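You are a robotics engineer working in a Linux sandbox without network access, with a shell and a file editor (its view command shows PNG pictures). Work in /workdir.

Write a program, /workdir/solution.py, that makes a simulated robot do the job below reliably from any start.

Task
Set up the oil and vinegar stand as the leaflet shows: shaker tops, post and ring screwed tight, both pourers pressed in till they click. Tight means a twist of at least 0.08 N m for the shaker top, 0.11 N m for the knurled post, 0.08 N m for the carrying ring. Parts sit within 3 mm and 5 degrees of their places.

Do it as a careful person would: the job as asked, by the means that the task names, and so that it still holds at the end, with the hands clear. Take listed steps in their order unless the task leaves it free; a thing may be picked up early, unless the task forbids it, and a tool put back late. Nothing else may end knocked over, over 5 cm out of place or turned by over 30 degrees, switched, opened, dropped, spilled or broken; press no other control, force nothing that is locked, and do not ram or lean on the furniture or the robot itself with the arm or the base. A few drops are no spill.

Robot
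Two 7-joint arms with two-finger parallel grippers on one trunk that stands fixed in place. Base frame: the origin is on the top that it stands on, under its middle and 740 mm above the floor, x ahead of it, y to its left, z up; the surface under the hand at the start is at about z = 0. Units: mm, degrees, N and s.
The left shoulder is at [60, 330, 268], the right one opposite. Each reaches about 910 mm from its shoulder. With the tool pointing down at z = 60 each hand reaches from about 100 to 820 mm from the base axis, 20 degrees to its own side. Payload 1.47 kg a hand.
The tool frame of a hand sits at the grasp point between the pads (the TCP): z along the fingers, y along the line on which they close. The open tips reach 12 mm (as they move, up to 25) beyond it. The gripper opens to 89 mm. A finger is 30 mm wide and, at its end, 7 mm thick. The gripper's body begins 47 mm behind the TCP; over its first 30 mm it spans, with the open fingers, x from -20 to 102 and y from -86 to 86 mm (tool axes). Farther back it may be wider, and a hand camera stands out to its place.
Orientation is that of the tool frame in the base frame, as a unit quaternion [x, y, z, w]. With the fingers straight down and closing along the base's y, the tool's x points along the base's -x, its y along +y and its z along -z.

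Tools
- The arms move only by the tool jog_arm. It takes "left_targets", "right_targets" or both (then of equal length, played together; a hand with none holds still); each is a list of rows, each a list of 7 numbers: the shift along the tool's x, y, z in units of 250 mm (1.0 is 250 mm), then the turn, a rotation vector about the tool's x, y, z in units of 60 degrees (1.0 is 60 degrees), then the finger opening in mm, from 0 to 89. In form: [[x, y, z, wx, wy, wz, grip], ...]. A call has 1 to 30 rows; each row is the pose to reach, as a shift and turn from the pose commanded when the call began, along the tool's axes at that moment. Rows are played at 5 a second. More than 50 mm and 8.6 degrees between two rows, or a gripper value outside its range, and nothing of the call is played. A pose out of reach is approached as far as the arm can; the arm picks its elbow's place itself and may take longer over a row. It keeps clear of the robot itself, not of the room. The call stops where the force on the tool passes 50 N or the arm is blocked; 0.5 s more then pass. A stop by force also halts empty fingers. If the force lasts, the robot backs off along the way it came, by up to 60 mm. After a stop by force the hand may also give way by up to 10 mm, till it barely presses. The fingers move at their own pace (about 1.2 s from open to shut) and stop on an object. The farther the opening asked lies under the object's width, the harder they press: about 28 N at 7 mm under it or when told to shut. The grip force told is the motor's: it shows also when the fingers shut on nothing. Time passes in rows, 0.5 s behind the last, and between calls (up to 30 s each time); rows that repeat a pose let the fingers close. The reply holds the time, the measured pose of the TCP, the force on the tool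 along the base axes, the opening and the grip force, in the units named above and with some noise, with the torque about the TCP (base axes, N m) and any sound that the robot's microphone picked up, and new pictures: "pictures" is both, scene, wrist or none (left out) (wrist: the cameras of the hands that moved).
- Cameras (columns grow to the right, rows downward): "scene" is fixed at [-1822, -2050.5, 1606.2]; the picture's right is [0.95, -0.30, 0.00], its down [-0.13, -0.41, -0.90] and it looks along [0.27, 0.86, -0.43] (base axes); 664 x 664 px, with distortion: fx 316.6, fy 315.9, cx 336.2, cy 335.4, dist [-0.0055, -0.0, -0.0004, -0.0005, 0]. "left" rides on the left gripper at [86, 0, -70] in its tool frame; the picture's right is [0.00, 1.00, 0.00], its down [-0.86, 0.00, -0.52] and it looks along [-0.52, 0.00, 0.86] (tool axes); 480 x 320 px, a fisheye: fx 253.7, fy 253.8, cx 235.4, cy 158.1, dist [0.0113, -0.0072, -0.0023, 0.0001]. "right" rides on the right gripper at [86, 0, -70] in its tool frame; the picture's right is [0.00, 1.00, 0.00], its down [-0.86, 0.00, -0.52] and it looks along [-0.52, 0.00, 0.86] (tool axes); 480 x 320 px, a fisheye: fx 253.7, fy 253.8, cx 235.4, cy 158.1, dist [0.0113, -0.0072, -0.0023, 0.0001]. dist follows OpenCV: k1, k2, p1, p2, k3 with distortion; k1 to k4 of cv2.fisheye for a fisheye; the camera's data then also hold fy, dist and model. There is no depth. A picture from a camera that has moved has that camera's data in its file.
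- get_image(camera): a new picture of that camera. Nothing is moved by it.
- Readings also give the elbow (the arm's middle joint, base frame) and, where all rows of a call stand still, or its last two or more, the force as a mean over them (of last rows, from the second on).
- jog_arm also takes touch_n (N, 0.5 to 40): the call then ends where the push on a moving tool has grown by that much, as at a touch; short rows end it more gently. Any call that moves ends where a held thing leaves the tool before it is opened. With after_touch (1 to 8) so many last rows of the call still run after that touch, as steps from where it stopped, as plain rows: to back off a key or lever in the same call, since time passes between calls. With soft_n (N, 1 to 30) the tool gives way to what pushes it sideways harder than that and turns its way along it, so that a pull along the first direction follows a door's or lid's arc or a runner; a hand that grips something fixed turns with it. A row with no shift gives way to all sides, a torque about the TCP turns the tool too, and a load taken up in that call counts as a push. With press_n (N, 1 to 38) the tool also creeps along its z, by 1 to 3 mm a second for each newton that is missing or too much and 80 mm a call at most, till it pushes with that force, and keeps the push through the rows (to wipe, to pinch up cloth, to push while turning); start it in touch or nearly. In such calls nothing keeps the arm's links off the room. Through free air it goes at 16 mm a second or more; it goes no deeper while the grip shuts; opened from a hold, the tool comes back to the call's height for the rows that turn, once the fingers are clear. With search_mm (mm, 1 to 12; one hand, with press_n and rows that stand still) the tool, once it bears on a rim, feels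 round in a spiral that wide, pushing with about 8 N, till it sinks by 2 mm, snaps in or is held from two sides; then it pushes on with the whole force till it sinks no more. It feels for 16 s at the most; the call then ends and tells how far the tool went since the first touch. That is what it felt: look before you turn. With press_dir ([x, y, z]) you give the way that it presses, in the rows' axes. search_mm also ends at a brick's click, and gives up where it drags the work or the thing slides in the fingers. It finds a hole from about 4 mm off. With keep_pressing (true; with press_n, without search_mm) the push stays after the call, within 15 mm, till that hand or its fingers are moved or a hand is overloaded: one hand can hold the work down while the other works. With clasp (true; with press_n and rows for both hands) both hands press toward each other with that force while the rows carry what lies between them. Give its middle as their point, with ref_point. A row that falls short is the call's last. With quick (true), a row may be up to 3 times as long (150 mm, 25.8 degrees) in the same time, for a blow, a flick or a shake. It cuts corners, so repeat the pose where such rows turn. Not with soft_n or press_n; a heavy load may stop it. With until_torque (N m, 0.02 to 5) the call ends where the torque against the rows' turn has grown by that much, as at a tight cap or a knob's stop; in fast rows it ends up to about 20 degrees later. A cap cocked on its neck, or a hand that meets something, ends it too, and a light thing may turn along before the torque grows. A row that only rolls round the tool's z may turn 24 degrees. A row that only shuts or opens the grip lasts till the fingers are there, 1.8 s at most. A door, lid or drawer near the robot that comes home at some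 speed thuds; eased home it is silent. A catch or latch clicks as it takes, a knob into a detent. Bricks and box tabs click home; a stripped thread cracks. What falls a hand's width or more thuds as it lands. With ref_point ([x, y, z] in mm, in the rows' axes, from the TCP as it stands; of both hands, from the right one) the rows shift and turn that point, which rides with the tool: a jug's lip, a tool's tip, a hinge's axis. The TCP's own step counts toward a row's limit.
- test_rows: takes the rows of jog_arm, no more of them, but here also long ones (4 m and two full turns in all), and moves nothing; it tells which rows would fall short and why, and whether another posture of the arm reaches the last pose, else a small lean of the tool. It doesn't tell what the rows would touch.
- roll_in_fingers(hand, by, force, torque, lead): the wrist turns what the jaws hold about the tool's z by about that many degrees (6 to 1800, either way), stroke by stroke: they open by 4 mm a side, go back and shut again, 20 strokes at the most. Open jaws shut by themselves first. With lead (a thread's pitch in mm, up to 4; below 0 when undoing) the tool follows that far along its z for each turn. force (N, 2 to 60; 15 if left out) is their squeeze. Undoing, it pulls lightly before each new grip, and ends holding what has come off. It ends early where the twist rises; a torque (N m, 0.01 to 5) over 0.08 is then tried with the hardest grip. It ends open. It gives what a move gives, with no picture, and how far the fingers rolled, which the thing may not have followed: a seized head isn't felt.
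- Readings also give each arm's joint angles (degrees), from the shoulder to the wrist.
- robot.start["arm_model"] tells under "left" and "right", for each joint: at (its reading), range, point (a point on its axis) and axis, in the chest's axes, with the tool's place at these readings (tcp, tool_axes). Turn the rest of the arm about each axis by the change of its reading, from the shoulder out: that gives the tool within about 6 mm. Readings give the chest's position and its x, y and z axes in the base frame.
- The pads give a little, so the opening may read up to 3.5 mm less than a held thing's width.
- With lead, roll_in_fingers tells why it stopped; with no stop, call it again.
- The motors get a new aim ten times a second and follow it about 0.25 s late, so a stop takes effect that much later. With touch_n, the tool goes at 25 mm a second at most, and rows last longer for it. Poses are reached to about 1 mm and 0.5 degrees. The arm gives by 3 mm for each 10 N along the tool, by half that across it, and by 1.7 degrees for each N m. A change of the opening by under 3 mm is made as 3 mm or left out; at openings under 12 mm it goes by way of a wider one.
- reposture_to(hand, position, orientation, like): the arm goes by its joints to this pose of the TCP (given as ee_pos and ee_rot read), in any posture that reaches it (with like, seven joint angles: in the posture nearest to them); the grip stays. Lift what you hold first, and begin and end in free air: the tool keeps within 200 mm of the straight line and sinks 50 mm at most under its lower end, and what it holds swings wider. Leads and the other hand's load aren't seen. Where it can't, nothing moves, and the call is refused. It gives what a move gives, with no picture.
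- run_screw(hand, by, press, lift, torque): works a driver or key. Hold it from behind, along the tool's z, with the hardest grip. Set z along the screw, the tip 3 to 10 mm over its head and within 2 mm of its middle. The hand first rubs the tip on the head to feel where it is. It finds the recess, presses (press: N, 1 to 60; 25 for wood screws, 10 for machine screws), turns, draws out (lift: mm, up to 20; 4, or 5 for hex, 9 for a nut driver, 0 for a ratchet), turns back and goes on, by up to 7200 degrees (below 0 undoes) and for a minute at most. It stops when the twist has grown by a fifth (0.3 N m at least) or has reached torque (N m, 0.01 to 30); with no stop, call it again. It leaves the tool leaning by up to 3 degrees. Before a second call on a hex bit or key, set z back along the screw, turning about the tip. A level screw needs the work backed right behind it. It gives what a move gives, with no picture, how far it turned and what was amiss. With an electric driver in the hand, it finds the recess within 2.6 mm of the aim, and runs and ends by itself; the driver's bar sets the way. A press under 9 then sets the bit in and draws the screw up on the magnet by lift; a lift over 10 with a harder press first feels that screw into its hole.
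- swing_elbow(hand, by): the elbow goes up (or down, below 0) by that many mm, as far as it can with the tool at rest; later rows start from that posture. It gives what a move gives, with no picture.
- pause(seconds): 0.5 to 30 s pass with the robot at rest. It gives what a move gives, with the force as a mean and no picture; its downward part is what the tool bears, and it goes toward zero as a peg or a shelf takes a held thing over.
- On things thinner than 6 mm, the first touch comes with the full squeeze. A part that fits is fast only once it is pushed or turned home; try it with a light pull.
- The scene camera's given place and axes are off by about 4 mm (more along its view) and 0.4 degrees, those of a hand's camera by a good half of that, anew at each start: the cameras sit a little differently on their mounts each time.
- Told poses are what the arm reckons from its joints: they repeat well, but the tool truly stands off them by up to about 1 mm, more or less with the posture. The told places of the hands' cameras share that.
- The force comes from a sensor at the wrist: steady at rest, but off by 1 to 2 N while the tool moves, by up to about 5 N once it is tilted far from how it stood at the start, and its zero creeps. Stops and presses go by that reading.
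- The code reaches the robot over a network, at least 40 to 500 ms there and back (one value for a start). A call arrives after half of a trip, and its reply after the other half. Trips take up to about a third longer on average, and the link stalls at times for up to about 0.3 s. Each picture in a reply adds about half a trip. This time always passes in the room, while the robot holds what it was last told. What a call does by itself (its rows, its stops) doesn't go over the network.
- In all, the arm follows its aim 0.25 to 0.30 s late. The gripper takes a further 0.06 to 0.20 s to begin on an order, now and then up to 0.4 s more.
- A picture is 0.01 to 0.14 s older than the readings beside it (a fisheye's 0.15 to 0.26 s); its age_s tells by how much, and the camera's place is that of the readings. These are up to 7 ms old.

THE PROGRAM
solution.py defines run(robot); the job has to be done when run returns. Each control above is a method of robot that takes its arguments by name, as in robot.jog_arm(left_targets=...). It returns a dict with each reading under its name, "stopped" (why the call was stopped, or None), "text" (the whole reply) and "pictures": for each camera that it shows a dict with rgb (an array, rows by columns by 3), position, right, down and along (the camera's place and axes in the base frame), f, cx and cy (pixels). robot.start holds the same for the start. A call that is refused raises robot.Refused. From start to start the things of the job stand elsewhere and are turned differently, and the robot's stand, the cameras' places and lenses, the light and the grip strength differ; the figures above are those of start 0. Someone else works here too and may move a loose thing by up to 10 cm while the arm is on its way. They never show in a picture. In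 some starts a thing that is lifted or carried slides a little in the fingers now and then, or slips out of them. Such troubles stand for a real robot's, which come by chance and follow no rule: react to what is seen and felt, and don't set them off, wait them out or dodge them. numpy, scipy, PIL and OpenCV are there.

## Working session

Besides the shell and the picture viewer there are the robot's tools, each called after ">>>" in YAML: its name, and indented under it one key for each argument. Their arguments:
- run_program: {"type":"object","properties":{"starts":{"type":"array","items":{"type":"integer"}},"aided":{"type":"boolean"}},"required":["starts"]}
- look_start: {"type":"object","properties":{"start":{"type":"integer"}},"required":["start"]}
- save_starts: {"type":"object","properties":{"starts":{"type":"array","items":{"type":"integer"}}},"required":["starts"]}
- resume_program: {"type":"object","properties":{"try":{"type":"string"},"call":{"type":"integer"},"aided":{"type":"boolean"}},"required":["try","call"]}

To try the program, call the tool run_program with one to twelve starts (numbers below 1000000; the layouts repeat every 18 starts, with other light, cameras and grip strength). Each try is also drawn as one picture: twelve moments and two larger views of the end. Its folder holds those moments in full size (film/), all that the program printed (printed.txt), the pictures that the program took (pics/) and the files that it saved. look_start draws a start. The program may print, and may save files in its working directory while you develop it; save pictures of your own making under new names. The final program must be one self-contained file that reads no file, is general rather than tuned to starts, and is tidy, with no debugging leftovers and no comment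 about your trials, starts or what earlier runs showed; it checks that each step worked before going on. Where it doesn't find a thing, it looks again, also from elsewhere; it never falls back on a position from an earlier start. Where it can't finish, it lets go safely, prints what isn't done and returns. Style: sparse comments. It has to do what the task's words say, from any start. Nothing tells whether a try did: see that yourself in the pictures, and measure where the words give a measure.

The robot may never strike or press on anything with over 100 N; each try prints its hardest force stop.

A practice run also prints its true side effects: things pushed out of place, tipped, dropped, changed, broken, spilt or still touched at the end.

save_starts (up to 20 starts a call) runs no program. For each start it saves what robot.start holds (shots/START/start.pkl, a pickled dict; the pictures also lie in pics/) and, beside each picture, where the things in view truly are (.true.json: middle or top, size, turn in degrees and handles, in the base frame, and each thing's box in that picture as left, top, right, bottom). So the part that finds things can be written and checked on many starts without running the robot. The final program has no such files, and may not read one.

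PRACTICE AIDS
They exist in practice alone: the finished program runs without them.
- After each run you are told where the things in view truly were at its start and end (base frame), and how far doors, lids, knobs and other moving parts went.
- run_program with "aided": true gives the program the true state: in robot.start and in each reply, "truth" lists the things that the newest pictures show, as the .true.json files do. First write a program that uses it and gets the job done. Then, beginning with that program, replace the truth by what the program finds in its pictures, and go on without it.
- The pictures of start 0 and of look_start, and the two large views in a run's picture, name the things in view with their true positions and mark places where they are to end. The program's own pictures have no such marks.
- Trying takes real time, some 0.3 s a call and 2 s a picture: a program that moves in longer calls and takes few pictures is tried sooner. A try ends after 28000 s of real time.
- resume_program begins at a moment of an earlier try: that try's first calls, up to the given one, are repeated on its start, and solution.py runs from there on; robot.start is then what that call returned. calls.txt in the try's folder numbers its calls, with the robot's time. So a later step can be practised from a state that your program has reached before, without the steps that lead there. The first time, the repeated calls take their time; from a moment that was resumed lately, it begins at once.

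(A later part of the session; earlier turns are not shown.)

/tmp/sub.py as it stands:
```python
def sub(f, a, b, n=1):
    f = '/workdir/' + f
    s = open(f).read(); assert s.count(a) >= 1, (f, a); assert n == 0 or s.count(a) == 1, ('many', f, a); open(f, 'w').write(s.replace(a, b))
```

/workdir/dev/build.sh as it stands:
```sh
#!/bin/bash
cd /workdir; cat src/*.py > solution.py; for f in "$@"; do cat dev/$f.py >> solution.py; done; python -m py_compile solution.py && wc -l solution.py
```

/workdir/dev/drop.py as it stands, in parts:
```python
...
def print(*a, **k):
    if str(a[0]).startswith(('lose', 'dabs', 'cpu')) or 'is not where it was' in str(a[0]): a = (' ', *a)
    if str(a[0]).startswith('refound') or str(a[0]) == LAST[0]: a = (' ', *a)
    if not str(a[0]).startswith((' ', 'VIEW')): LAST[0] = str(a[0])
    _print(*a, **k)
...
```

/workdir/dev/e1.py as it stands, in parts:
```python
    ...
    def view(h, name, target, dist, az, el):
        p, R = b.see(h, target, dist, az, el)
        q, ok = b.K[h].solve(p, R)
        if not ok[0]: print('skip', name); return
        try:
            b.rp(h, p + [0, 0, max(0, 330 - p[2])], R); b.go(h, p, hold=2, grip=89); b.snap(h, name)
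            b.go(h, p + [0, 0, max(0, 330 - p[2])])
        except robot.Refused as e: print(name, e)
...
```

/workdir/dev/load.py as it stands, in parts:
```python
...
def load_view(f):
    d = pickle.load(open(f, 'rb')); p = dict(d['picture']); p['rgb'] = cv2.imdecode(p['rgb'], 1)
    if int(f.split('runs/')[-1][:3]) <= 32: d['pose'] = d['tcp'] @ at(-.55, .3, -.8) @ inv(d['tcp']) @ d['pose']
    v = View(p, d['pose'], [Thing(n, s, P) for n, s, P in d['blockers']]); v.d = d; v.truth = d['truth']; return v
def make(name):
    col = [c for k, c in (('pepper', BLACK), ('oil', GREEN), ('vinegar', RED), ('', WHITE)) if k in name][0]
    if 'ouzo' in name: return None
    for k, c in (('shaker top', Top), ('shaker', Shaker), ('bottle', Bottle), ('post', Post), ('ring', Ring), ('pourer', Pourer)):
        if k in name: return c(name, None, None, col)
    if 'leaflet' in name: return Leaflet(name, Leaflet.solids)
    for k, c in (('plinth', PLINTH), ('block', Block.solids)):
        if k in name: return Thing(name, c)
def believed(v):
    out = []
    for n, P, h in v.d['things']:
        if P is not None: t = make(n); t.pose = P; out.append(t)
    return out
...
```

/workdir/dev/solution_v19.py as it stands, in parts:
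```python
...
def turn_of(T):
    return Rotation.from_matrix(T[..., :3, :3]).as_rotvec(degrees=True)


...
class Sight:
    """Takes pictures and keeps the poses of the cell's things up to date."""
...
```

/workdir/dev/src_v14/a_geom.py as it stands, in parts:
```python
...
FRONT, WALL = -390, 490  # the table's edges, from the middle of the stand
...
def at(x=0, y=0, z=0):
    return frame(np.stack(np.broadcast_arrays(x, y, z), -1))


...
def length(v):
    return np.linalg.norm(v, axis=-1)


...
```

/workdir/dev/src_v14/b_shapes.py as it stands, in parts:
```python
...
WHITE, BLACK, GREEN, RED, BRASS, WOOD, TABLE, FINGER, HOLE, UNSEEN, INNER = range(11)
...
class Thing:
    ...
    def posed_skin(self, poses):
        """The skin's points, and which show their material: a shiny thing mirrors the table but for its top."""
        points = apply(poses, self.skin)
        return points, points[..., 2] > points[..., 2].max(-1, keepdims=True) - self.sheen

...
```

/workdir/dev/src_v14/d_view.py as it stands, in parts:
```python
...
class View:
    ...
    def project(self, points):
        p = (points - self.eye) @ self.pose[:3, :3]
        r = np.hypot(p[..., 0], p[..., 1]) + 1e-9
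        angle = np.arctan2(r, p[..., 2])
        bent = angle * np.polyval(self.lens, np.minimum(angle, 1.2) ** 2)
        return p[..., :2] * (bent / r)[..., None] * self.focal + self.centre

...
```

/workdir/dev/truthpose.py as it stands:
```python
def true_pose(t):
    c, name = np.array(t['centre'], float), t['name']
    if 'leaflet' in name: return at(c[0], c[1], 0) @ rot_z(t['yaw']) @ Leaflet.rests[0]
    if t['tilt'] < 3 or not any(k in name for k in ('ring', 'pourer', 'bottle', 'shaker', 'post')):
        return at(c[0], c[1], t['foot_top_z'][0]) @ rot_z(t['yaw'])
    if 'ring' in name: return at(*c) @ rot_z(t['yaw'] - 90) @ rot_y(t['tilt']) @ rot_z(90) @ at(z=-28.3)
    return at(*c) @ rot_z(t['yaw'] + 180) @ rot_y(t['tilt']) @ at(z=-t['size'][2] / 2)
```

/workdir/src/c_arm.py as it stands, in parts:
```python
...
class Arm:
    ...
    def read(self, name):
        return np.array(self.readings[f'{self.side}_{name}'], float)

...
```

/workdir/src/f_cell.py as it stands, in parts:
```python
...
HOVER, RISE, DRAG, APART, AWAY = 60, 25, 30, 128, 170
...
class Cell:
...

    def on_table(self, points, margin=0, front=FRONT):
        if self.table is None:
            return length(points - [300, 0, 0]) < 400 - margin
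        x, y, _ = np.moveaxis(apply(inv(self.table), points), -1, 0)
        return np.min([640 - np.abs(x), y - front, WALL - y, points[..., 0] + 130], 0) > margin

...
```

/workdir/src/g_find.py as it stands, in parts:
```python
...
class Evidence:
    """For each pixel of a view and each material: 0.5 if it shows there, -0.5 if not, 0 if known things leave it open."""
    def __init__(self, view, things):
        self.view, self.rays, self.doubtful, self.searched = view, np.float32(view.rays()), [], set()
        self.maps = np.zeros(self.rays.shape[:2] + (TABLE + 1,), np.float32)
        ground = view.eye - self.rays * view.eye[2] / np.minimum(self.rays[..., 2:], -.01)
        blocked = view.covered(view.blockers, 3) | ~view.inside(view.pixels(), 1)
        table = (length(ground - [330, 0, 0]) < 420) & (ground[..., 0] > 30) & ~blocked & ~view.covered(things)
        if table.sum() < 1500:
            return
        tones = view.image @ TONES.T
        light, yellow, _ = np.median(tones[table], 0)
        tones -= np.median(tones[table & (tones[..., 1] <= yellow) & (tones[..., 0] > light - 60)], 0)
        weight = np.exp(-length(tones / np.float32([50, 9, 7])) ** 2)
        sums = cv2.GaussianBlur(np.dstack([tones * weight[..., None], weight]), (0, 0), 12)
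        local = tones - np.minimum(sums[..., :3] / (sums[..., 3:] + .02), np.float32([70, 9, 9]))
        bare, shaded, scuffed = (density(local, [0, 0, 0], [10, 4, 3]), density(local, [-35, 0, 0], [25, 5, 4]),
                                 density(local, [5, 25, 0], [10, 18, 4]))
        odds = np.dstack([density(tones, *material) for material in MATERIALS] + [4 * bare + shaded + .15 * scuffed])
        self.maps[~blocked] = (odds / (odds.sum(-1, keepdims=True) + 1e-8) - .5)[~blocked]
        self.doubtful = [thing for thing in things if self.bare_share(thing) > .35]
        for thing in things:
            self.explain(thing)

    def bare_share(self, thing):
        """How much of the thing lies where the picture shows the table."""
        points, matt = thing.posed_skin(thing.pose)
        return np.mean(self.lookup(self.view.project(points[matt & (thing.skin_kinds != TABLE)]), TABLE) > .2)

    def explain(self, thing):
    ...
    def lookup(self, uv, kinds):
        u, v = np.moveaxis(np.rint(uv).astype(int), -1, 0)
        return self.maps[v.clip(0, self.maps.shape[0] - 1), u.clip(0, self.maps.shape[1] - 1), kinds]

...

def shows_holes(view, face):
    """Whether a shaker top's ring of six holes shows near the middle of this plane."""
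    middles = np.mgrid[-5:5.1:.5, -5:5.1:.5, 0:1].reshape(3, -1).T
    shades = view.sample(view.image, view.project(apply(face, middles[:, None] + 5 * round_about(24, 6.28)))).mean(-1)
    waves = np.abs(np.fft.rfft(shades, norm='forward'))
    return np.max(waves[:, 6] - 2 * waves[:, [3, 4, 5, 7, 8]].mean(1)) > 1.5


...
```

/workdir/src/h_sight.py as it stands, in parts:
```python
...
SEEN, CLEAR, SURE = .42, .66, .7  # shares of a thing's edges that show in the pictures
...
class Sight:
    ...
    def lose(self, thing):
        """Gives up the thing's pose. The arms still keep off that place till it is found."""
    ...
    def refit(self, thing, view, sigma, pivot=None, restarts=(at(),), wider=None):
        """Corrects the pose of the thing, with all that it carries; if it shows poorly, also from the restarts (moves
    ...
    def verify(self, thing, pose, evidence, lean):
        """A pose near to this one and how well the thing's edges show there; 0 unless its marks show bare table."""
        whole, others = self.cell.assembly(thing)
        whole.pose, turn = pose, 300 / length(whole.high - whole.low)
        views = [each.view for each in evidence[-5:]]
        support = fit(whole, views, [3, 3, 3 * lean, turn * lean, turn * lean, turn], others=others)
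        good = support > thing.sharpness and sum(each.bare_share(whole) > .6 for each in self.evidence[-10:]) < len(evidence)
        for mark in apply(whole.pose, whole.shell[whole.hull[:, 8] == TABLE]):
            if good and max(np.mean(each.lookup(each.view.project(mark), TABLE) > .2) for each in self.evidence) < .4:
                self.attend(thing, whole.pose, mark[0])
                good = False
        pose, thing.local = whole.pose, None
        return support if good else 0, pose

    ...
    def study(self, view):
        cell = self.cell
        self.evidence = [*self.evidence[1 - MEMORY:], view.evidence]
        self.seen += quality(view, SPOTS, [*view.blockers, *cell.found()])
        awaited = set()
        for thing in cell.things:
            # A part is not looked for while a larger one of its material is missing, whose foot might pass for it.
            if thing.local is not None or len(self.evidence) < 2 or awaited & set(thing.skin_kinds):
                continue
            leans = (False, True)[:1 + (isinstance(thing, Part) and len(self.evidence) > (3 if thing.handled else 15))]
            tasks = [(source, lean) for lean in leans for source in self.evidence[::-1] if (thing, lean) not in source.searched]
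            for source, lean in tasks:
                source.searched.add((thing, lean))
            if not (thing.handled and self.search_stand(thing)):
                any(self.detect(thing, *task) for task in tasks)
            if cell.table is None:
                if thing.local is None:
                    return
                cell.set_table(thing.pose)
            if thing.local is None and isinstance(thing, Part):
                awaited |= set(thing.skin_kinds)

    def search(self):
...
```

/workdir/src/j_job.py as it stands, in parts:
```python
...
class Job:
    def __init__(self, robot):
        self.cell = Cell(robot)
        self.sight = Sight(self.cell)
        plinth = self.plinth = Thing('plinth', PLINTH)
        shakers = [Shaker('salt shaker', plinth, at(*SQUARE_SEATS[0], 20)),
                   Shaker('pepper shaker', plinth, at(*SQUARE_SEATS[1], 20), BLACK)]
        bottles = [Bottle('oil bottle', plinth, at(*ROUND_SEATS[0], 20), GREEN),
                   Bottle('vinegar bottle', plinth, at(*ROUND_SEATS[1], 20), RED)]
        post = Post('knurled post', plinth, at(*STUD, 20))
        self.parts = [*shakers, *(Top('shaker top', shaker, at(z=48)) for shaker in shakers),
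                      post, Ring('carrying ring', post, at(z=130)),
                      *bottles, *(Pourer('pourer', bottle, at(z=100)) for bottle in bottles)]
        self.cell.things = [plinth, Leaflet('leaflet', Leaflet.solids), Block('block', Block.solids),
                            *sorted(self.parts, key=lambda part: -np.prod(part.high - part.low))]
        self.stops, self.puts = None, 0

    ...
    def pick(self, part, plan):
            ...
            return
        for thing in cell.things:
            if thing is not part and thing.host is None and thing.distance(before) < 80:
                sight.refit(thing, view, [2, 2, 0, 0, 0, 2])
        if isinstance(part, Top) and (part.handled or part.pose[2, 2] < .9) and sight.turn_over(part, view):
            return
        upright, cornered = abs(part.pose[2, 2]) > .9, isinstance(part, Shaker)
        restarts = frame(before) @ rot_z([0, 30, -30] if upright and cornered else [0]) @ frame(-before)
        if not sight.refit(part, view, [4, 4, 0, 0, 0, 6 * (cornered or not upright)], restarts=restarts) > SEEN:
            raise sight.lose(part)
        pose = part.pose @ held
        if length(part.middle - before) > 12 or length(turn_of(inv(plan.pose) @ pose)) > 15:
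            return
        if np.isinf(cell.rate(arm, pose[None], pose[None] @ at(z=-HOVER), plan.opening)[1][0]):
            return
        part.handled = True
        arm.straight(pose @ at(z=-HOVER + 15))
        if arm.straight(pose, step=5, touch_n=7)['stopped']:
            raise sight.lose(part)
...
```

```bash
cd /workdir && export OMP_NUM_THREADS=1 && cat > /tmp/e.py <<'EOF'
exec(open('/tmp/sub.py').read())
sub('src/f_cell.py', '''    def on_table(self, points, margin=0, front=FRONT):
''', '''    def on_table(self, points, margin=0, front=FRONT):
        """The far corners, where other tableware stands, do not count."""
''')
sub('src/f_cell.py', "WALL - y, points[..., 0] + 130], 0)", "WALL - y, 830 - np.abs(x) - y, points[..., 0] + 130], 0)")
sub('src/j_job.py', "*sorted(self.parts, key=lambda part: -np.prod(part.high - part.low))]", "*sorted(self.parts, key=lambda part: (-np.prod(part.high - part.low), WHITE in part.skin_kinds))]")
sub('src/h_sight.py', "            # A part is not looked for while a larger one of its material is missing, whose foot might pass for it.\n",
 "            # A part is not looked for while a larger one is missing that might pass for it, as a shiny black one for white.\n")
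sub('src/h_sight.py', "                awaited |= set(thing.skin_kinds)\n", "                awaited |= {WHITE if kind == BLACK else kind for kind in thing.skin_kinds}\n")
sub('src/g_find.py', '''    def bare_share(self, thing):
        """How much of the thing lies where the picture shows the table."""
        points, matt = thing.posed_skin(thing.pose)
        return np.mean(self.lookup(self.view.project(points[matt & (thing.skin_kinds != TABLE)]), TABLE) > .2)
''', '''    def share(self, thing, kind):
        """How much of the thing lies where the picture shows this material."""
        points, matt = thing.posed_skin(thing.pose)
        return np.mean(self.lookup(self.view.project(points[matt & (thing.skin_kinds != TABLE)]), kind) > .2)
''')
sub('src/g_find.py', "self.bare_share(thing) > .35", "self.share(thing, TABLE) > .35")
sub('src/h_sight.py', "each.bare_share(whole) > .6", "each.share(whole, TABLE) > .6")
sub('src/g_find.py', '''def shows_holes(view, face):''', '''def shows_black(view, thing):
    evidence = Evidence(view, [])
    return evidence.share(thing, BLACK) > evidence.share(thing, WHITE)


def shows_holes(view, face):''')
sub('src/j_job.py', '''        if not sight.refit(part, view, [4, 4, 0, 0, 0, 6 * (cornered or not upright)], restarts=restarts) > SEEN:
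            raise sight.lose(part)
''', '''        support = sight.refit(part, view, [4, 4, 0, 0, 0, 6 * (cornered or not upright)], restarts=restarts)
        if not support > SEEN or cornered and WHITE in part.skin_kinds and shows_black(view, part):
            raise sight.lose(part)
''')
EOF
python /tmp/e.py && grep -n "bare_share" src/*.py dev/aid*.py; cat > /tmp/blk.py <<'EOF'
exec(open('/workdir/dev/load.py').read()); exec(open('/workdir/dev/truthpose.py').read())
out = {'salt': [], 'pepper': []}
for folder in sorted(glob.glob('/workdir/runs/0[6-9]*') + glob.glob('/workdir/runs/1*')):
    for f in sorted(glob.glob(folder + '/v???.pkl')):
        d = pickle.load(open(f, 'rb'))
        if d['why'] != 'pick': continue
        tip = (d['tcp'] @ at(z=HOVER))[:3, 3]
        for t in d['truth']:
            k = t['name'].split()[0]
            if k in out and length(t['centre'] - tip) < 25:
                v = load_view(f); th = make(t['name']); th.pose = true_pose(t)
                bel = [b for b in believed(v) if b.name == t['name']]
                if t['tilt'] > 5 and bel: th = bel[0]
                e = Evidence(v, []); out[k].append((e.share(th, BLACK), e.share(th, WHITE), t['tilt'], f[14:]))
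for k, v in out.items():
    print(k, len(v), 'black wins', sum(b > w for b, w, *_ in v))
    v.sort(key=lambda r: (r[0] - r[1]) * (1 if k == 'pepper' else -1))
    for r in v[:6]: print('   ', np.round(r[:3], 2), r[3])
EOF
python /tmp/blk.py
```

```text
salt 10 black wins 0
    [0.   0.55 0.  ] 092_start118/v011.pkl
    [0.   0.58 0.  ] 094_start118/v010.pkl
    [0.   0.58 0.  ] 098_start137/v006.pkl
    [0.   0.67 0.  ] 101_start142/v007.pkl
    [0.   0.75 0.  ] 092_start118/v010.pkl
    [0.   0.83 0.  ] 098_start137/v007.pkl
pepper 9 black wins 9
    [0.45 0.23 0.  ] 094_start119/v008.pkl
    [0.56 0.05 0.  ] 098_start137/v010.pkl
    [0.64 0.08 0.  ] 094_start118/v013.pkl
    [0.69 0.09 0.  ] 092_start118/v014.pkl
    [0.64 0.03 0.  ] 073_start91/v008.pkl
    [0.7  0.08 0.  ] 092_start119/v012.pkl
```

```bash
cd /workdir && export OMP_NUM_THREADS=1 && (timeout 500 python dev/restudy.py 092 094 098 101 > /tmp/rs.txt 2>&1 &) ; timeout 500 python dev/re142.py 20 0 4; sleep 5; cat /tmp/rs.txt
```

```text
0 12 plinth@2 leaflet@12 block@2 oil bottle@5 vinegar bottle@4 pepper shaker@6 salt shaker@6 knurled post@2 carrying ring@4 pourer@6 pourer@6 shaker top@6 shaker top@6
1 12 plinth@2 leaflet@12 block@2 oil bottle@5 vinegar bottle@4 pepper shaker@6 salt shaker@6 knurled post@2 carrying ring@4 pourer@6 pourer@6 shaker top@6 shaker top@6
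2 13 plinth@2 leaflet@13 block@2 oil bottle@5 vinegar bottle@4 pepper shaker@6 salt shaker@6 knurled post@2 carrying ring@4 pourer@6 pourer@6 shaker top@6 shaker top@6
3 12 plinth@2 leaflet@12 block@2 oil bottle@5 vinegar bottle@4 pepper shaker@6 salt shaker@6 knurled post@2 carrying ring@4 pourer@6 pourer@6 shaker top@6 shaker top@6
092_start118 9 8s plinth@2:1 leaflet@4:1 block@2:1 bottle@2:1 bottle@2:2 shaker@2:1 shaker@9:1 post@3:1 ring@3:1 pourer@9:3 pourer@9:1 top@9:2 top@9:1
092_start119 5 4s plinth@2:2 leaflet@3:2 block@3:3 bottle@2:2 bottle@2:2 pepper shaker MISSING salt shaker MISSING post@3:4 ring@3:3 pourer MISSING pourer MISSING shaker top MISSING shaker top MISSING
094_start118 7 7s plinth@2:1 leaflet@4:7 block@2:2 bottle@2:2 bottle@2:3 shaker@2:2 shaker@7:0 post@3:1 ring@3:1 pourer@7:1 pourer@7:1 top@7:1 top@7:2
094_start119 4 5s plinth@2:2 leaflet@3:3 block@3:3 bottle@2:2 bottle@2:2 shaker@3:1 shaker@3:3 post@3:2 ring@3:2 pourer@3:3 pourer@4:3 top@4:2 top@4:2
098_start137 5 4s plinth@2:2 leaflet@3:1 block@2:2 bottle@2:2 bottle@2:2 shaker@2:3 shaker@2:2 post@2:2 ring@2:2 pourer@2:1 pourer@4:1 top@4:1 top@5:0
101_start142 5 7s plinth@2:1 leaflet@5:1 block@2:2 bottle@5:2 bottle@4:1 shaker@4:1 shaker@4:0 post@2:2 ring@4:1 pourer@4:2 pourer@4:2 top@4:2 top@5:2
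```

```bash
cd /workdir && export OMP_NUM_THREADS=1 && PATCH=dev/solution_v19.py python dev/restudy.py 092_start119; cat > /tmp/p.py <<'EOF'
_verify = Sight.verify
def verify(self, thing, pose, evidence, lean):
    r = _verify(self, thing, pose, evidence, lean)
    if 'shaker' in thing.name and 'top' not in thing.name:
        print('   ', len(self.evidence), thing.name, [self.evidence.index(e) + 1 for e in evidence], round(r[0], 2), round(LAST[0], 2), r[1][:3, 3].round(), turn_of(r[1])[2].round())
    return r
Sight.verify = verify
_fit = fit; LAST = [0]
def fit(*a, **k):
    LAST[0] = _fit(*a, **k); return LAST[0]
EOF
PATCH=/tmp/p.py python dev/restudy.py 092_start119; cat dev/solution_v19.py /tmp/p.py > /tmp/p19.py; PATCH=/tmp/p19.py python dev/restudy.py 092_start119
```

```text
092_start119 5 5s plinth@2:2 leaflet@3:6 block@2:1 bottle@2:2 bottle@2:2 shaker@2:3 shaker@4:2 post@2:2 ring@2:1 pourer@2:2 pourer@4:3 top@4:2 top@5:1
    2 pepper shaker [1, 2] 0 0.44 [71. 65.  0.] -139.0
    3 pepper shaker [1, 2, 3] 0.57 0.57 [71. 60. -0.] -167.0
    3 pepper shaker [1, 2, 3] 0.57 0.57 [73. 67.  0.] -144.0
    3 pepper shaker [1, 2, 3] 0.58 0.58 [73. 67.  0.] -142.0
    3 pepper shaker [1, 2, 3] 0.56 0.56 [71. 63.  0.] -160.0
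    3 pepper shaker [1, 2, 3] 0.6 0.6 [71. 61.  0.] -168.0
    3 pepper shaker [1, 2, 3] 0.55 0.55 [72. 60.  0.] -165.0
    3 pepper shaker [1, 2, 3] 0 0.49 [72. 60.  0.] -164.0
    4 pepper shaker [1, 2, 3] 0.59 0.59 [71. 63.  0.] -169.0
    5 pepper shaker [1, 2, 3] 0.6 0.6 [71. 63.  0.] -171.0
092_start119 5 4s plinth@2:2 leaflet@3:2 block@3:3 bottle@2:2 bottle@2:1 pepper shaker MISSING salt shaker MISSING post@3:1 ring@3:2 pourer MISSING pourer MISSING shaker top MISSING shaker top MISSING
    2 salt shaker [1, 2] 0.88 0.88 [124. 136.   0.] 159.0
    2 salt shaker [1, 2] 0 0.32 [350. 185.   0.] -123.0
    2 salt shaker [1, 2] 0 0.26 [381. 143.   0.] -131.0
    3 pepper shaker [1, 2, 3] 0.6 0.6 [71. 62. -0.] -170.0
    3 pepper shaker [1, 2, 3] 0.54 0.54 [72. 63.  0.] -158.0
    3 pepper shaker [1, 2, 3] 0.55 0.55 [72. 68.  0.] -139.0
    3 pepper shaker [1, 2, 3] 0.54 0.54 [73. 68.  0.] -141.0
    3 pepper shaker [1, 2, 3] 0.57 0.57 [71. 61.  0.] -166.0
    3 pepper shaker [1, 2, 3] 0.59 0.59 [71. 62.  0.] -166.0
    3 pepper shaker [1, 2, 3] 0.61 0.61 [71. 61.  0.] -177.0
    4 pepper shaker [1, 2, 3] 0.68 0.68 [71. 62.  0.] 180.0
092_start119 5 5s plinth@2:2 leaflet@3:6 block@2:1 bottle@2:2 bottle@2:2 shaker@2:3 shaker@4:2 post@2:2 ring@2:1 pourer@2:2 pourer@4:3 top@4:2 top@5:1
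```

```bash
cd /workdir && dev/build.sh && python -c "import solution" && cp solution.py dev/solution_v20.py && wc -l solution.py && awk 'length>130' solution.py; diff dev/solution_v19.py solution.py; python -m pyflakes solution.py 2>&1 | head
```

```text
1918 solution.py
1918 solution.py
803a804
>         """The far corners, where other tableware stands, do not count."""
807c808
<         return np.min([640 - np.abs(x), y - front, WALL - y, points[..., 0] + 130], 0) > margin
---
>         return np.min([640 - np.abs(x), y - front, WALL - y, 830 - np.abs(x) - y, points[..., 0] + 130], 0) > margin
1097c1098
<         self.doubtful = [thing for thing in things if self.bare_share(thing) > .35]
---
>         self.doubtful = [thing for thing in things if self.share(thing, TABLE) > .35]
1101,1102c1102,1103
<     def bare_share(self, thing):
<         """How much of the thing lies where the picture shows the table."""
---
>     def share(self, thing, kind):
>         """How much of the thing lies where the picture shows this material."""
1104c1105
<         return np.mean(self.lookup(self.view.project(points[matt & (thing.skin_kinds != TABLE)]), TABLE) > .2)
---
>         return np.mean(self.lookup(self.view.project(points[matt & (thing.skin_kinds != TABLE)]), kind) > .2)
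1188a1190,1194
> def shows_black(view, thing):
>     evidence = Evidence(view, [])
>     return evidence.share(thing, BLACK) > evidence.share(thing, WHITE)
> 
> 
1341c1347
<         good = support > thing.sharpness and sum(each.bare_share(whole) > .6 for each in self.evidence[-10:]) < len(evidence)
---
>         good = support > thing.sharpness and sum(each.share(whole, TABLE) > .6 for each in self.evidence[-10:]) < len(evidence)
1482c1488
<             # A part is not looked for while a larger one of its material is missing, whose foot might pass for it.
---
>             # A part is not looked for while a larger one is missing that might pass for it, as a shiny black one for white.
1496c1502
<                 awaited |= set(thing.skin_kinds)
---
>                 awaited |= {WHITE if kind == BLACK else kind for kind in thing.skin_kinds}
1534c1540
<                             *sorted(self.parts, key=lambda part: -np.prod(part.high - part.low))]
---
>                             *sorted(self.parts, key=lambda part: (-np.prod(part.high - part.low), WHITE in part.skin_kinds))]
1602c1608,1609
<         if not sight.refit(part, view, [4, 4, 0, 0, 0, 6 * (cornered or not upright)], restarts=restarts) > SEEN:
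---
>         support = sight.refit(part, view, [4, 4, 0, 0, 0, 6 * (cornered or not upright)], restarts=restarts)
>         if not support > SEEN or cornered and WHITE in part.skin_kinds and shows_black(view, part):
python3.13: No module named pyflakes
```

>>> run_program:
  starts: [160,164,154,155,156,157]

```text
start 160: the program ran to its end; ended at 633 s after 408 calls; force stops 0; side effects: none; picture: runs/102_start160/film.png
truly, at the start (base frame, mm): salt shaker middle [804.0, -127.0, 29.0], turned 159.0 degrees; pepper shaker middle [750.0, -2.0, 29.0], turned -121.0 degrees; oil bottle middle [574.0, 184.0, 58.0], turned 34.0 degrees; vinegar bottle middle [631.0, -97.0, 58.0], turned -83.0 degrees; shaker top middle [506.0, 138.0, 9.0], turned 175.0 degrees; shaker top middle [285.0, -181.0, 9.0], turned -38.0 degrees; knurled post middle [269.0, -56.0, 75.0], turned -179.0 degrees; carrying ring middle [529.0, -140.0, 7.0], turned 77.0 degrees; pourer middle [252.0, 78.0, 11.0], turned -40.0 degrees; pourer middle [443.0, -174.0, 11.0], turned -1.0 degrees; leaflet middle [559.0, -318.0, 133.0], turned 179.0 degrees; marble plinth middle [450.0, -5.0, 20.0], turned -180.0 degrees; fittings block middle [209.0, -57.0, 10.0], turned -179.0 degrees
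truly, at the end (base frame, mm): salt shaker middle [495.0, 31.0, 49.0], turned 90.0 degrees; pepper shaker middle [405.0, 31.0, 49.0], turned -92.0 degrees; oil bottle middle [508.0, -35.0, 78.0], turned 79.0 degrees; vinegar bottle middle [392.0, -35.0, 78.0], turned -18.0 degrees; shaker top middle [495.0, 31.0, 77.0], turned -2.0 degrees; shaker top middle [405.0, 31.0, 77.0], turned 147.0 degrees; knurled post middle [450.0, -17.0, 90.0], turned -148.0 degrees; carrying ring middle [450.0, -17.0, 179.0], turned 2.0 degrees; pourer middle [508.0, -35.0, 151.0], turned 62.0 degrees; pourer middle [392.0, -35.0, 151.0], turned -165.0 degrees; leaflet middle [559.0, -318.0, 133.0], turned 179.0 degrees
The stand is set up.

start 164: the program ran to its end; ended at 759 s after 411 calls; force stops 0; side effects: none; picture: runs/102_start164/film.png
truly, at the start (base frame, mm): salt shaker middle [464.0, -151.0, 29.0], turned -47.0 degrees; pepper shaker middle [757.0, 67.0, 29.0], turned -20.0 degrees; oil bottle middle [603.0, 94.0, 58.0], turned 79.0 degrees; vinegar bottle middle [772.0, -163.0, 58.0], turned 92.0 degrees; shaker top middle [320.0, 112.0, 9.0], turned 26.0 degrees; shaker top middle [95.0, 143.0, 9.0], turned -91.0 degrees; knurled post middle [267.0, -93.0, 75.0], turned -172.0 degrees; carrying ring middle [488.0, 142.0, 7.0], turned 97.0 degrees; pourer middle [287.0, -6.0, 11.0], turned 161.0 degrees; pourer middle [232.0, 11.0, 11.0], turned 95.0 degrees; leaflet middle [516.0, -364.0, 133.0], turned -178.0 degrees; marble plinth middle [450.0, -5.0, 20.0], turned -180.0 degrees; fittings block middle [208.0, -101.0, 10.0], turned -172.0 degrees
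truly, at the end (base frame, mm): salt shaker middle [495.0, 31.0, 49.0], turned 0.0 degrees; pepper shaker middle [405.0, 31.0, 49.0], turned -92.0 degrees; oil bottle middle [508.0, -36.0, 78.0], turned 115.0 degrees; vinegar bottle middle [392.0, -36.0, 78.0], turned 93.0 degrees; shaker top middle [495.0, 31.0, 77.0], turned -165.0 degrees; shaker top middle [405.0, 31.0, 77.0], turned 79.0 degrees; knurled post middle [450.0, -17.0, 90.0], turned -151.0 degrees; carrying ring middle [450.0, -17.0, 179.0], turned 2.0 degrees; pourer middle [508.0, -36.0, 151.0], turned 44.0 degrees; pourer middle [392.0, -36.0, 151.0], turned -163.0 degrees; leaflet middle [516.0, -364.0, 133.0], turned -178.0 degrees
The stand is set up.

start 154: the program ran to its end; ended at 684 s after 434 calls; force stops 0; side effects: none; picture: runs/102_start154/film.png
truly, at the start (base frame, mm): salt shaker middle [380.0, 238.0, 29.0], turned 57.0 degrees; pepper shaker middle [378.0, 175.0, 29.0], turned -9.0 degrees; oil bottle middle [182.0, 106.0, 58.0], turned -152.0 degrees; vinegar bottle middle [455.0, -25.0, 58.0], turned -63.0 degrees; shaker top middle [183.0, -311.0, 9.0], turned -91.0 degrees; shaker top middle [386.0, -230.0, 9.0], turned 155.0 degrees; knurled post middle [290.0, -259.0, 75.0], turned -86.0 degrees; carrying ring middle [160.0, -128.0, 7.0], turned -135.0 degrees; pourer middle [491.0, -430.0, 11.0], turned 135.0 degrees; pourer middle [438.0, -123.0, 11.0], turned -177.0 degrees; leaflet middle [620.0, -136.0, 133.0], turned -93.0 degrees; marble plinth middle [305.0, -50.0, 20.0], turned -90.0 degrees; fittings block middle [294.0, -319.0, 10.0], turned -86.0 degrees
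truly, at the end (base frame, mm): salt shaker middle [269.0, -5.0, 49.0], turned 1.0 degrees; pepper shaker middle [269.0, -95.0, 49.0], turned -90.0 degrees; oil bottle middle [335.0, 7.0, 78.0], turned -127.0 degrees; vinegar bottle middle [335.0, -108.0, 78.0], turned -6.0 degrees; shaker top middle [269.0, -5.0, 77.0], turned 81.0 degrees; shaker top middle [269.0, -95.0, 77.0], turned 3.0 degrees; knurled post middle [317.0, -50.0, 90.0], turned -60.0 degrees; carrying ring middle [317.0, -50.0, 179.0], turned -94.0 degrees; pourer middle [335.0, -108.0, 151.0], turned -53.0 degrees; pourer middle [335.0, 7.0, 151.0], turned 32.0 degrees
stopped (right hand): the held thing left the tool; the commanded pose is now the measured one
The stand is set up.

start 155: the program ran to its end; ended at 766 s after 389 calls; force stops 0; side effects: none; picture: runs/102_start155/film.png
truly, at the start (base frame, mm): salt shaker middle [127.0, 136.0, 29.0], turned 157.0 degrees; pepper shaker middle [72.0, 63.0, 29.0], turned -20.0 degrees; oil bottle middle [79.0, -131.0, 58.0], turned 11.0 degrees; vinegar bottle middle [159.0, 243.0, 58.0], turned 97.0 degrees; shaker top middle [523.0, -286.0, 9.0], turned 39.0 degrees; shaker top middle [282.0, -245.0, 9.0], turned -124.0 degrees; knurled post middle [403.0, -113.0, 75.0], turned -45.0 degrees; carrying ring middle [182.0, -162.0, 7.0], turned 18.0 degrees; pourer middle [393.0, -319.0, 11.0], turned -139.0 degrees; pourer middle [317.0, 66.0, 11.0], turned -91.0 degrees; leaflet middle [541.0, 104.0, 133.0], turned -43.0 degrees; fittings block middle [445.0, -156.0, 10.0], turned -45.0 degrees; marble plinth middle [251.0, -32.0, 20.0], turned -45.0 degrees
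truly, at the end (base frame, mm): salt shaker middle [194.0, -25.0, 49.0], turned 133.0 degrees; pepper shaker middle [257.0, -89.0, 49.0], turned -45.0 degrees; oil bottle middle [232.0, 31.0, 78.0], turned 50.0 degrees; vinegar bottle middle [314.0, -51.0, 78.0], turned 114.0 degrees; shaker top middle [257.0, -89.0, 77.0], turned -109.0 degrees; shaker top middle [194.0, -25.0, 77.0], turned 98.0 degrees; knurled post middle [260.0, -23.0, 90.0], turned 5.0 degrees; carrying ring middle [260.0, -23.0, 179.0], turned -48.0 degrees; pourer middle [314.0, -51.0, 151.0], turned -16.0 degrees; pourer middle [232.0, 31.0, 151.0], turned -146.0 degrees
The stand is set up.

start 156: the program ran to its end; ended at 638 s after 413 calls; force stops 0; side effects: none; picture: runs/102_start156/film.png
truly, at the start (base frame, mm): salt shaker middle [267.0, -314.0, 29.0], turned -101.0 degrees; oil bottle middle [166.0, -34.0, 58.0], turned -40.0 degrees; vinegar bottle middle [207.0, 112.0, 58.0], turned -10.0 degrees; shaker top middle [696.0, -230.0, 9.0], turned -12.0 degrees; shaker top middle [348.0, -350.0, 9.0], turned -36.0 degrees; knurled post middle [478.0, -174.0, 75.0], turned -47.0 degrees; carrying ring middle [446.0, -424.0, 7.0], turned 39.0 degrees; pourer middle [428.0, -241.0, 11.0], turned -156.0 degrees; pourer middle [514.0, -83.0, 11.0], turned 105.0 degrees; leaflet middle [524.0, 125.0, 133.0], turned -47.0 degrees; fittings block middle [519.0, -218.0, 10.0], turned -47.0 degrees; marble plinth middle [322.0, -103.0, 20.0], turned -45.0 degrees
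truly, at the end (base frame, mm): salt shaker middle [265.0, -96.0, 49.0], turned -136.0 degrees; pepper shaker middle [328.0, -160.0, 49.0], turned 46.0 degrees; oil bottle middle [302.0, -40.0, 78.0], turned -99.0 degrees; vinegar bottle middle [385.0, -122.0, 78.0], turned 41.0 degrees; shaker top middle [328.0, -160.0, 77.0], turned -110.0 degrees; shaker top middle [265.0, -96.0, 77.0], turned -117.0 degrees; knurled post middle [330.0, -94.0, 90.0], turned -47.0 degrees; carrying ring middle [330.0, -94.0, 179.0], turned -43.0 degrees; pourer middle [302.0, -40.0, 151.0], turned 90.0 degrees; pourer middle [385.0, -122.0, 151.0], turned -28.0 degrees; leaflet middle [524.0, 125.0, 133.0], turned -47.0 degrees
stopped in row 5 (left hand): the held thing left the tool; the commanded pose is now the measured one
The stand is set up.

start 157: the program ran to its end; ended at 789 s after 545 calls; force stops 0; side effects: none; picture: runs/102_start157/film.png
truly, at the start (base frame, mm): salt shaker middle [71.0, -115.0, 29.0], turned -7.0 degrees; pepper shaker middle [142.0, 210.0, 29.0], turned 162.0 degrees; oil bottle middle [262.0, 123.0, 58.0], turned 99.0 degrees; vinegar bottle middle [-20.0, 135.0, 58.0], turned 20.0 degrees; shaker top middle [250.0, -260.0, 9.0], turned 142.0 degrees; shaker top middle [442.0, -91.0, 9.0], turned 167.0 degrees; knurled post middle [368.0, -148.0, 75.0], turned -45.0 degrees; carrying ring middle [305.0, 17.0, 7.0], turned -70.0 degrees; pourer middle [497.0, -317.0, 11.0], turned -149.0 degrees; pourer middle [526.0, -223.0, 11.0], turned -51.0 degrees; leaflet middle [459.0, 169.0, 133.0], turned -48.0 degrees; fittings block middle [410.0, -191.0, 10.0], turned -45.0 degrees; marble plinth middle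 [216.0, -67.0, 20.0], turned -45.0 degrees; water glass middle [859.0, -159.0, 45.0], turned -20.0 degrees
truly, at the end (base frame, mm): salt shaker middle [485.0, -23.0, 49.0], turned 46.0 degrees; pepper shaker middle [551.0, -86.0, 49.0], turned -134.0 degrees; oil bottle middle [522.0, 34.0, 78.0], turned 77.0 degrees; vinegar bottle middle [606.0, -47.0, 78.0], turned -6.0 degrees; shaker top middle [551.0, -86.0, 77.0], turned -22.0 degrees; shaker top middle [485.0, -23.0, 77.0], turned -3.0 degrees; knurled post middle [551.0, -20.0, 90.0], turned -55.0 degrees; carrying ring middle [551.0, -20.0, 179.0], turned 137.0 degrees; pourer middle [522.0, 34.0, 151.0], turned 172.0 degrees; pourer middle [606.0, -47.0, 151.0], turned -86.0 degrees; leaflet middle [507.0, 248.0, 133.0], turned -45.0 degrees
reposture_to was refused: it found no way there; nothing moved
the knurled post does not go in
the plinth is not where it was
stopped (left hand): the held thing left the tool; the commanded pose is now the measured one
The stand is set up.
```

View /workdir/runs/102_start157/film.png

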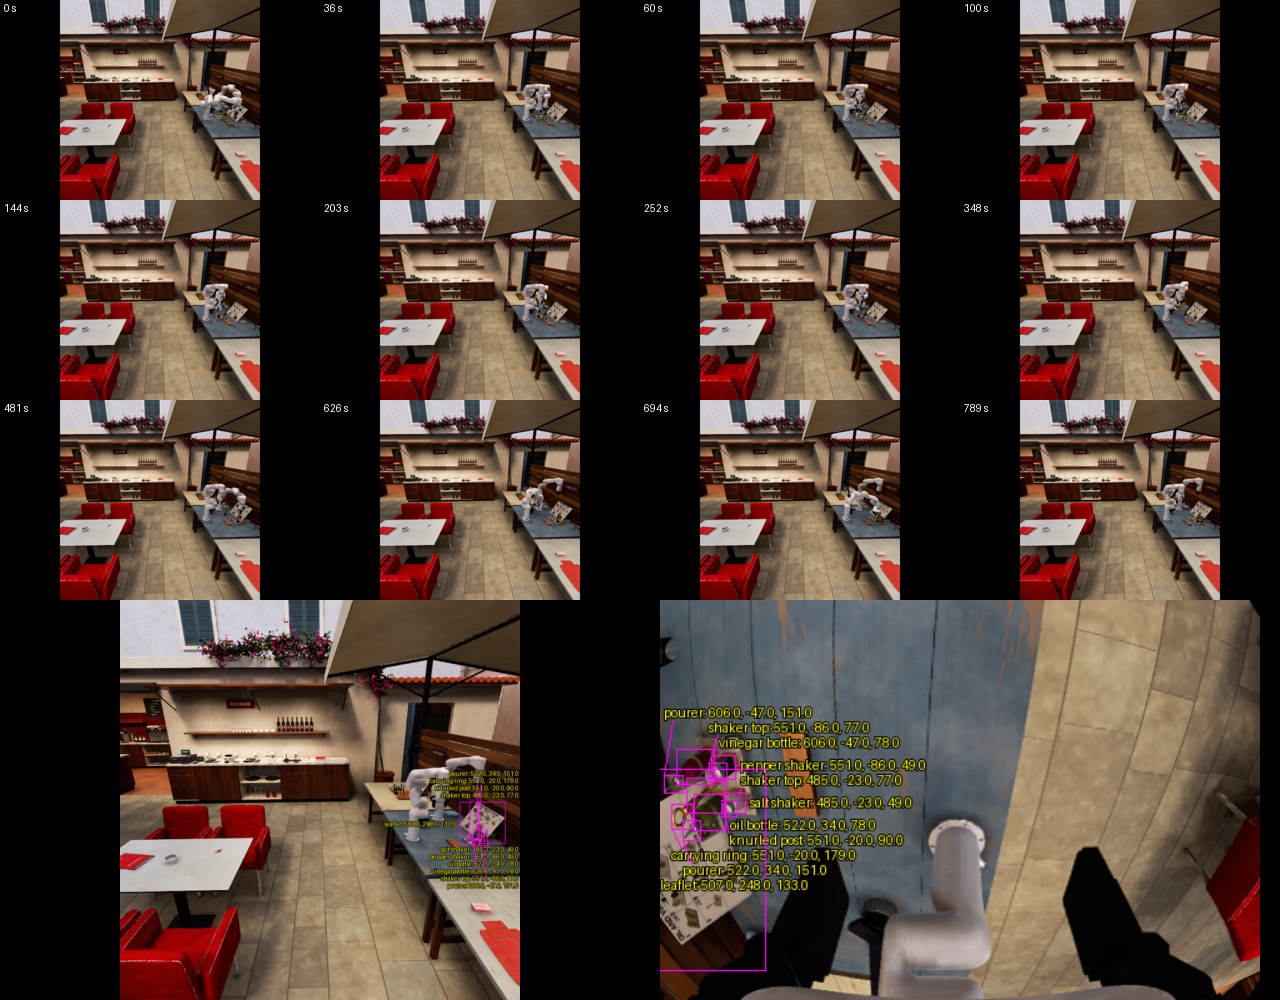

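```bash
cd /workdir && cat dev/allpics.py && ls runs/102_start157/pics | grep png | wc -l && head -5 runs/102_start157/calls.txt | cut -c1-250
```

```text
exec(open('/workdir/dev/load.py').read())
fs = sorted(f for f in glob.glob(f'/workdir/runs/{sys.argv[1]}/pics/*.png') if 'scene' not in f)[4:]
sheet([cv2.resize(cv2.imread(p), (240, 160), interpolation=cv2.INTER_AREA) for p in fs], 8, labels=[os.path.basename(p) for p in fs])
64
1 1.1 s jog_arm
2 2.2 s jog_arm
3 4.3 s reposture_to
4 6.5 s reposture_to
5 7.5 s pause
```

```bash
cd /workdir && python dev/allpics.py 102_start157
```

```text
(no output)
```

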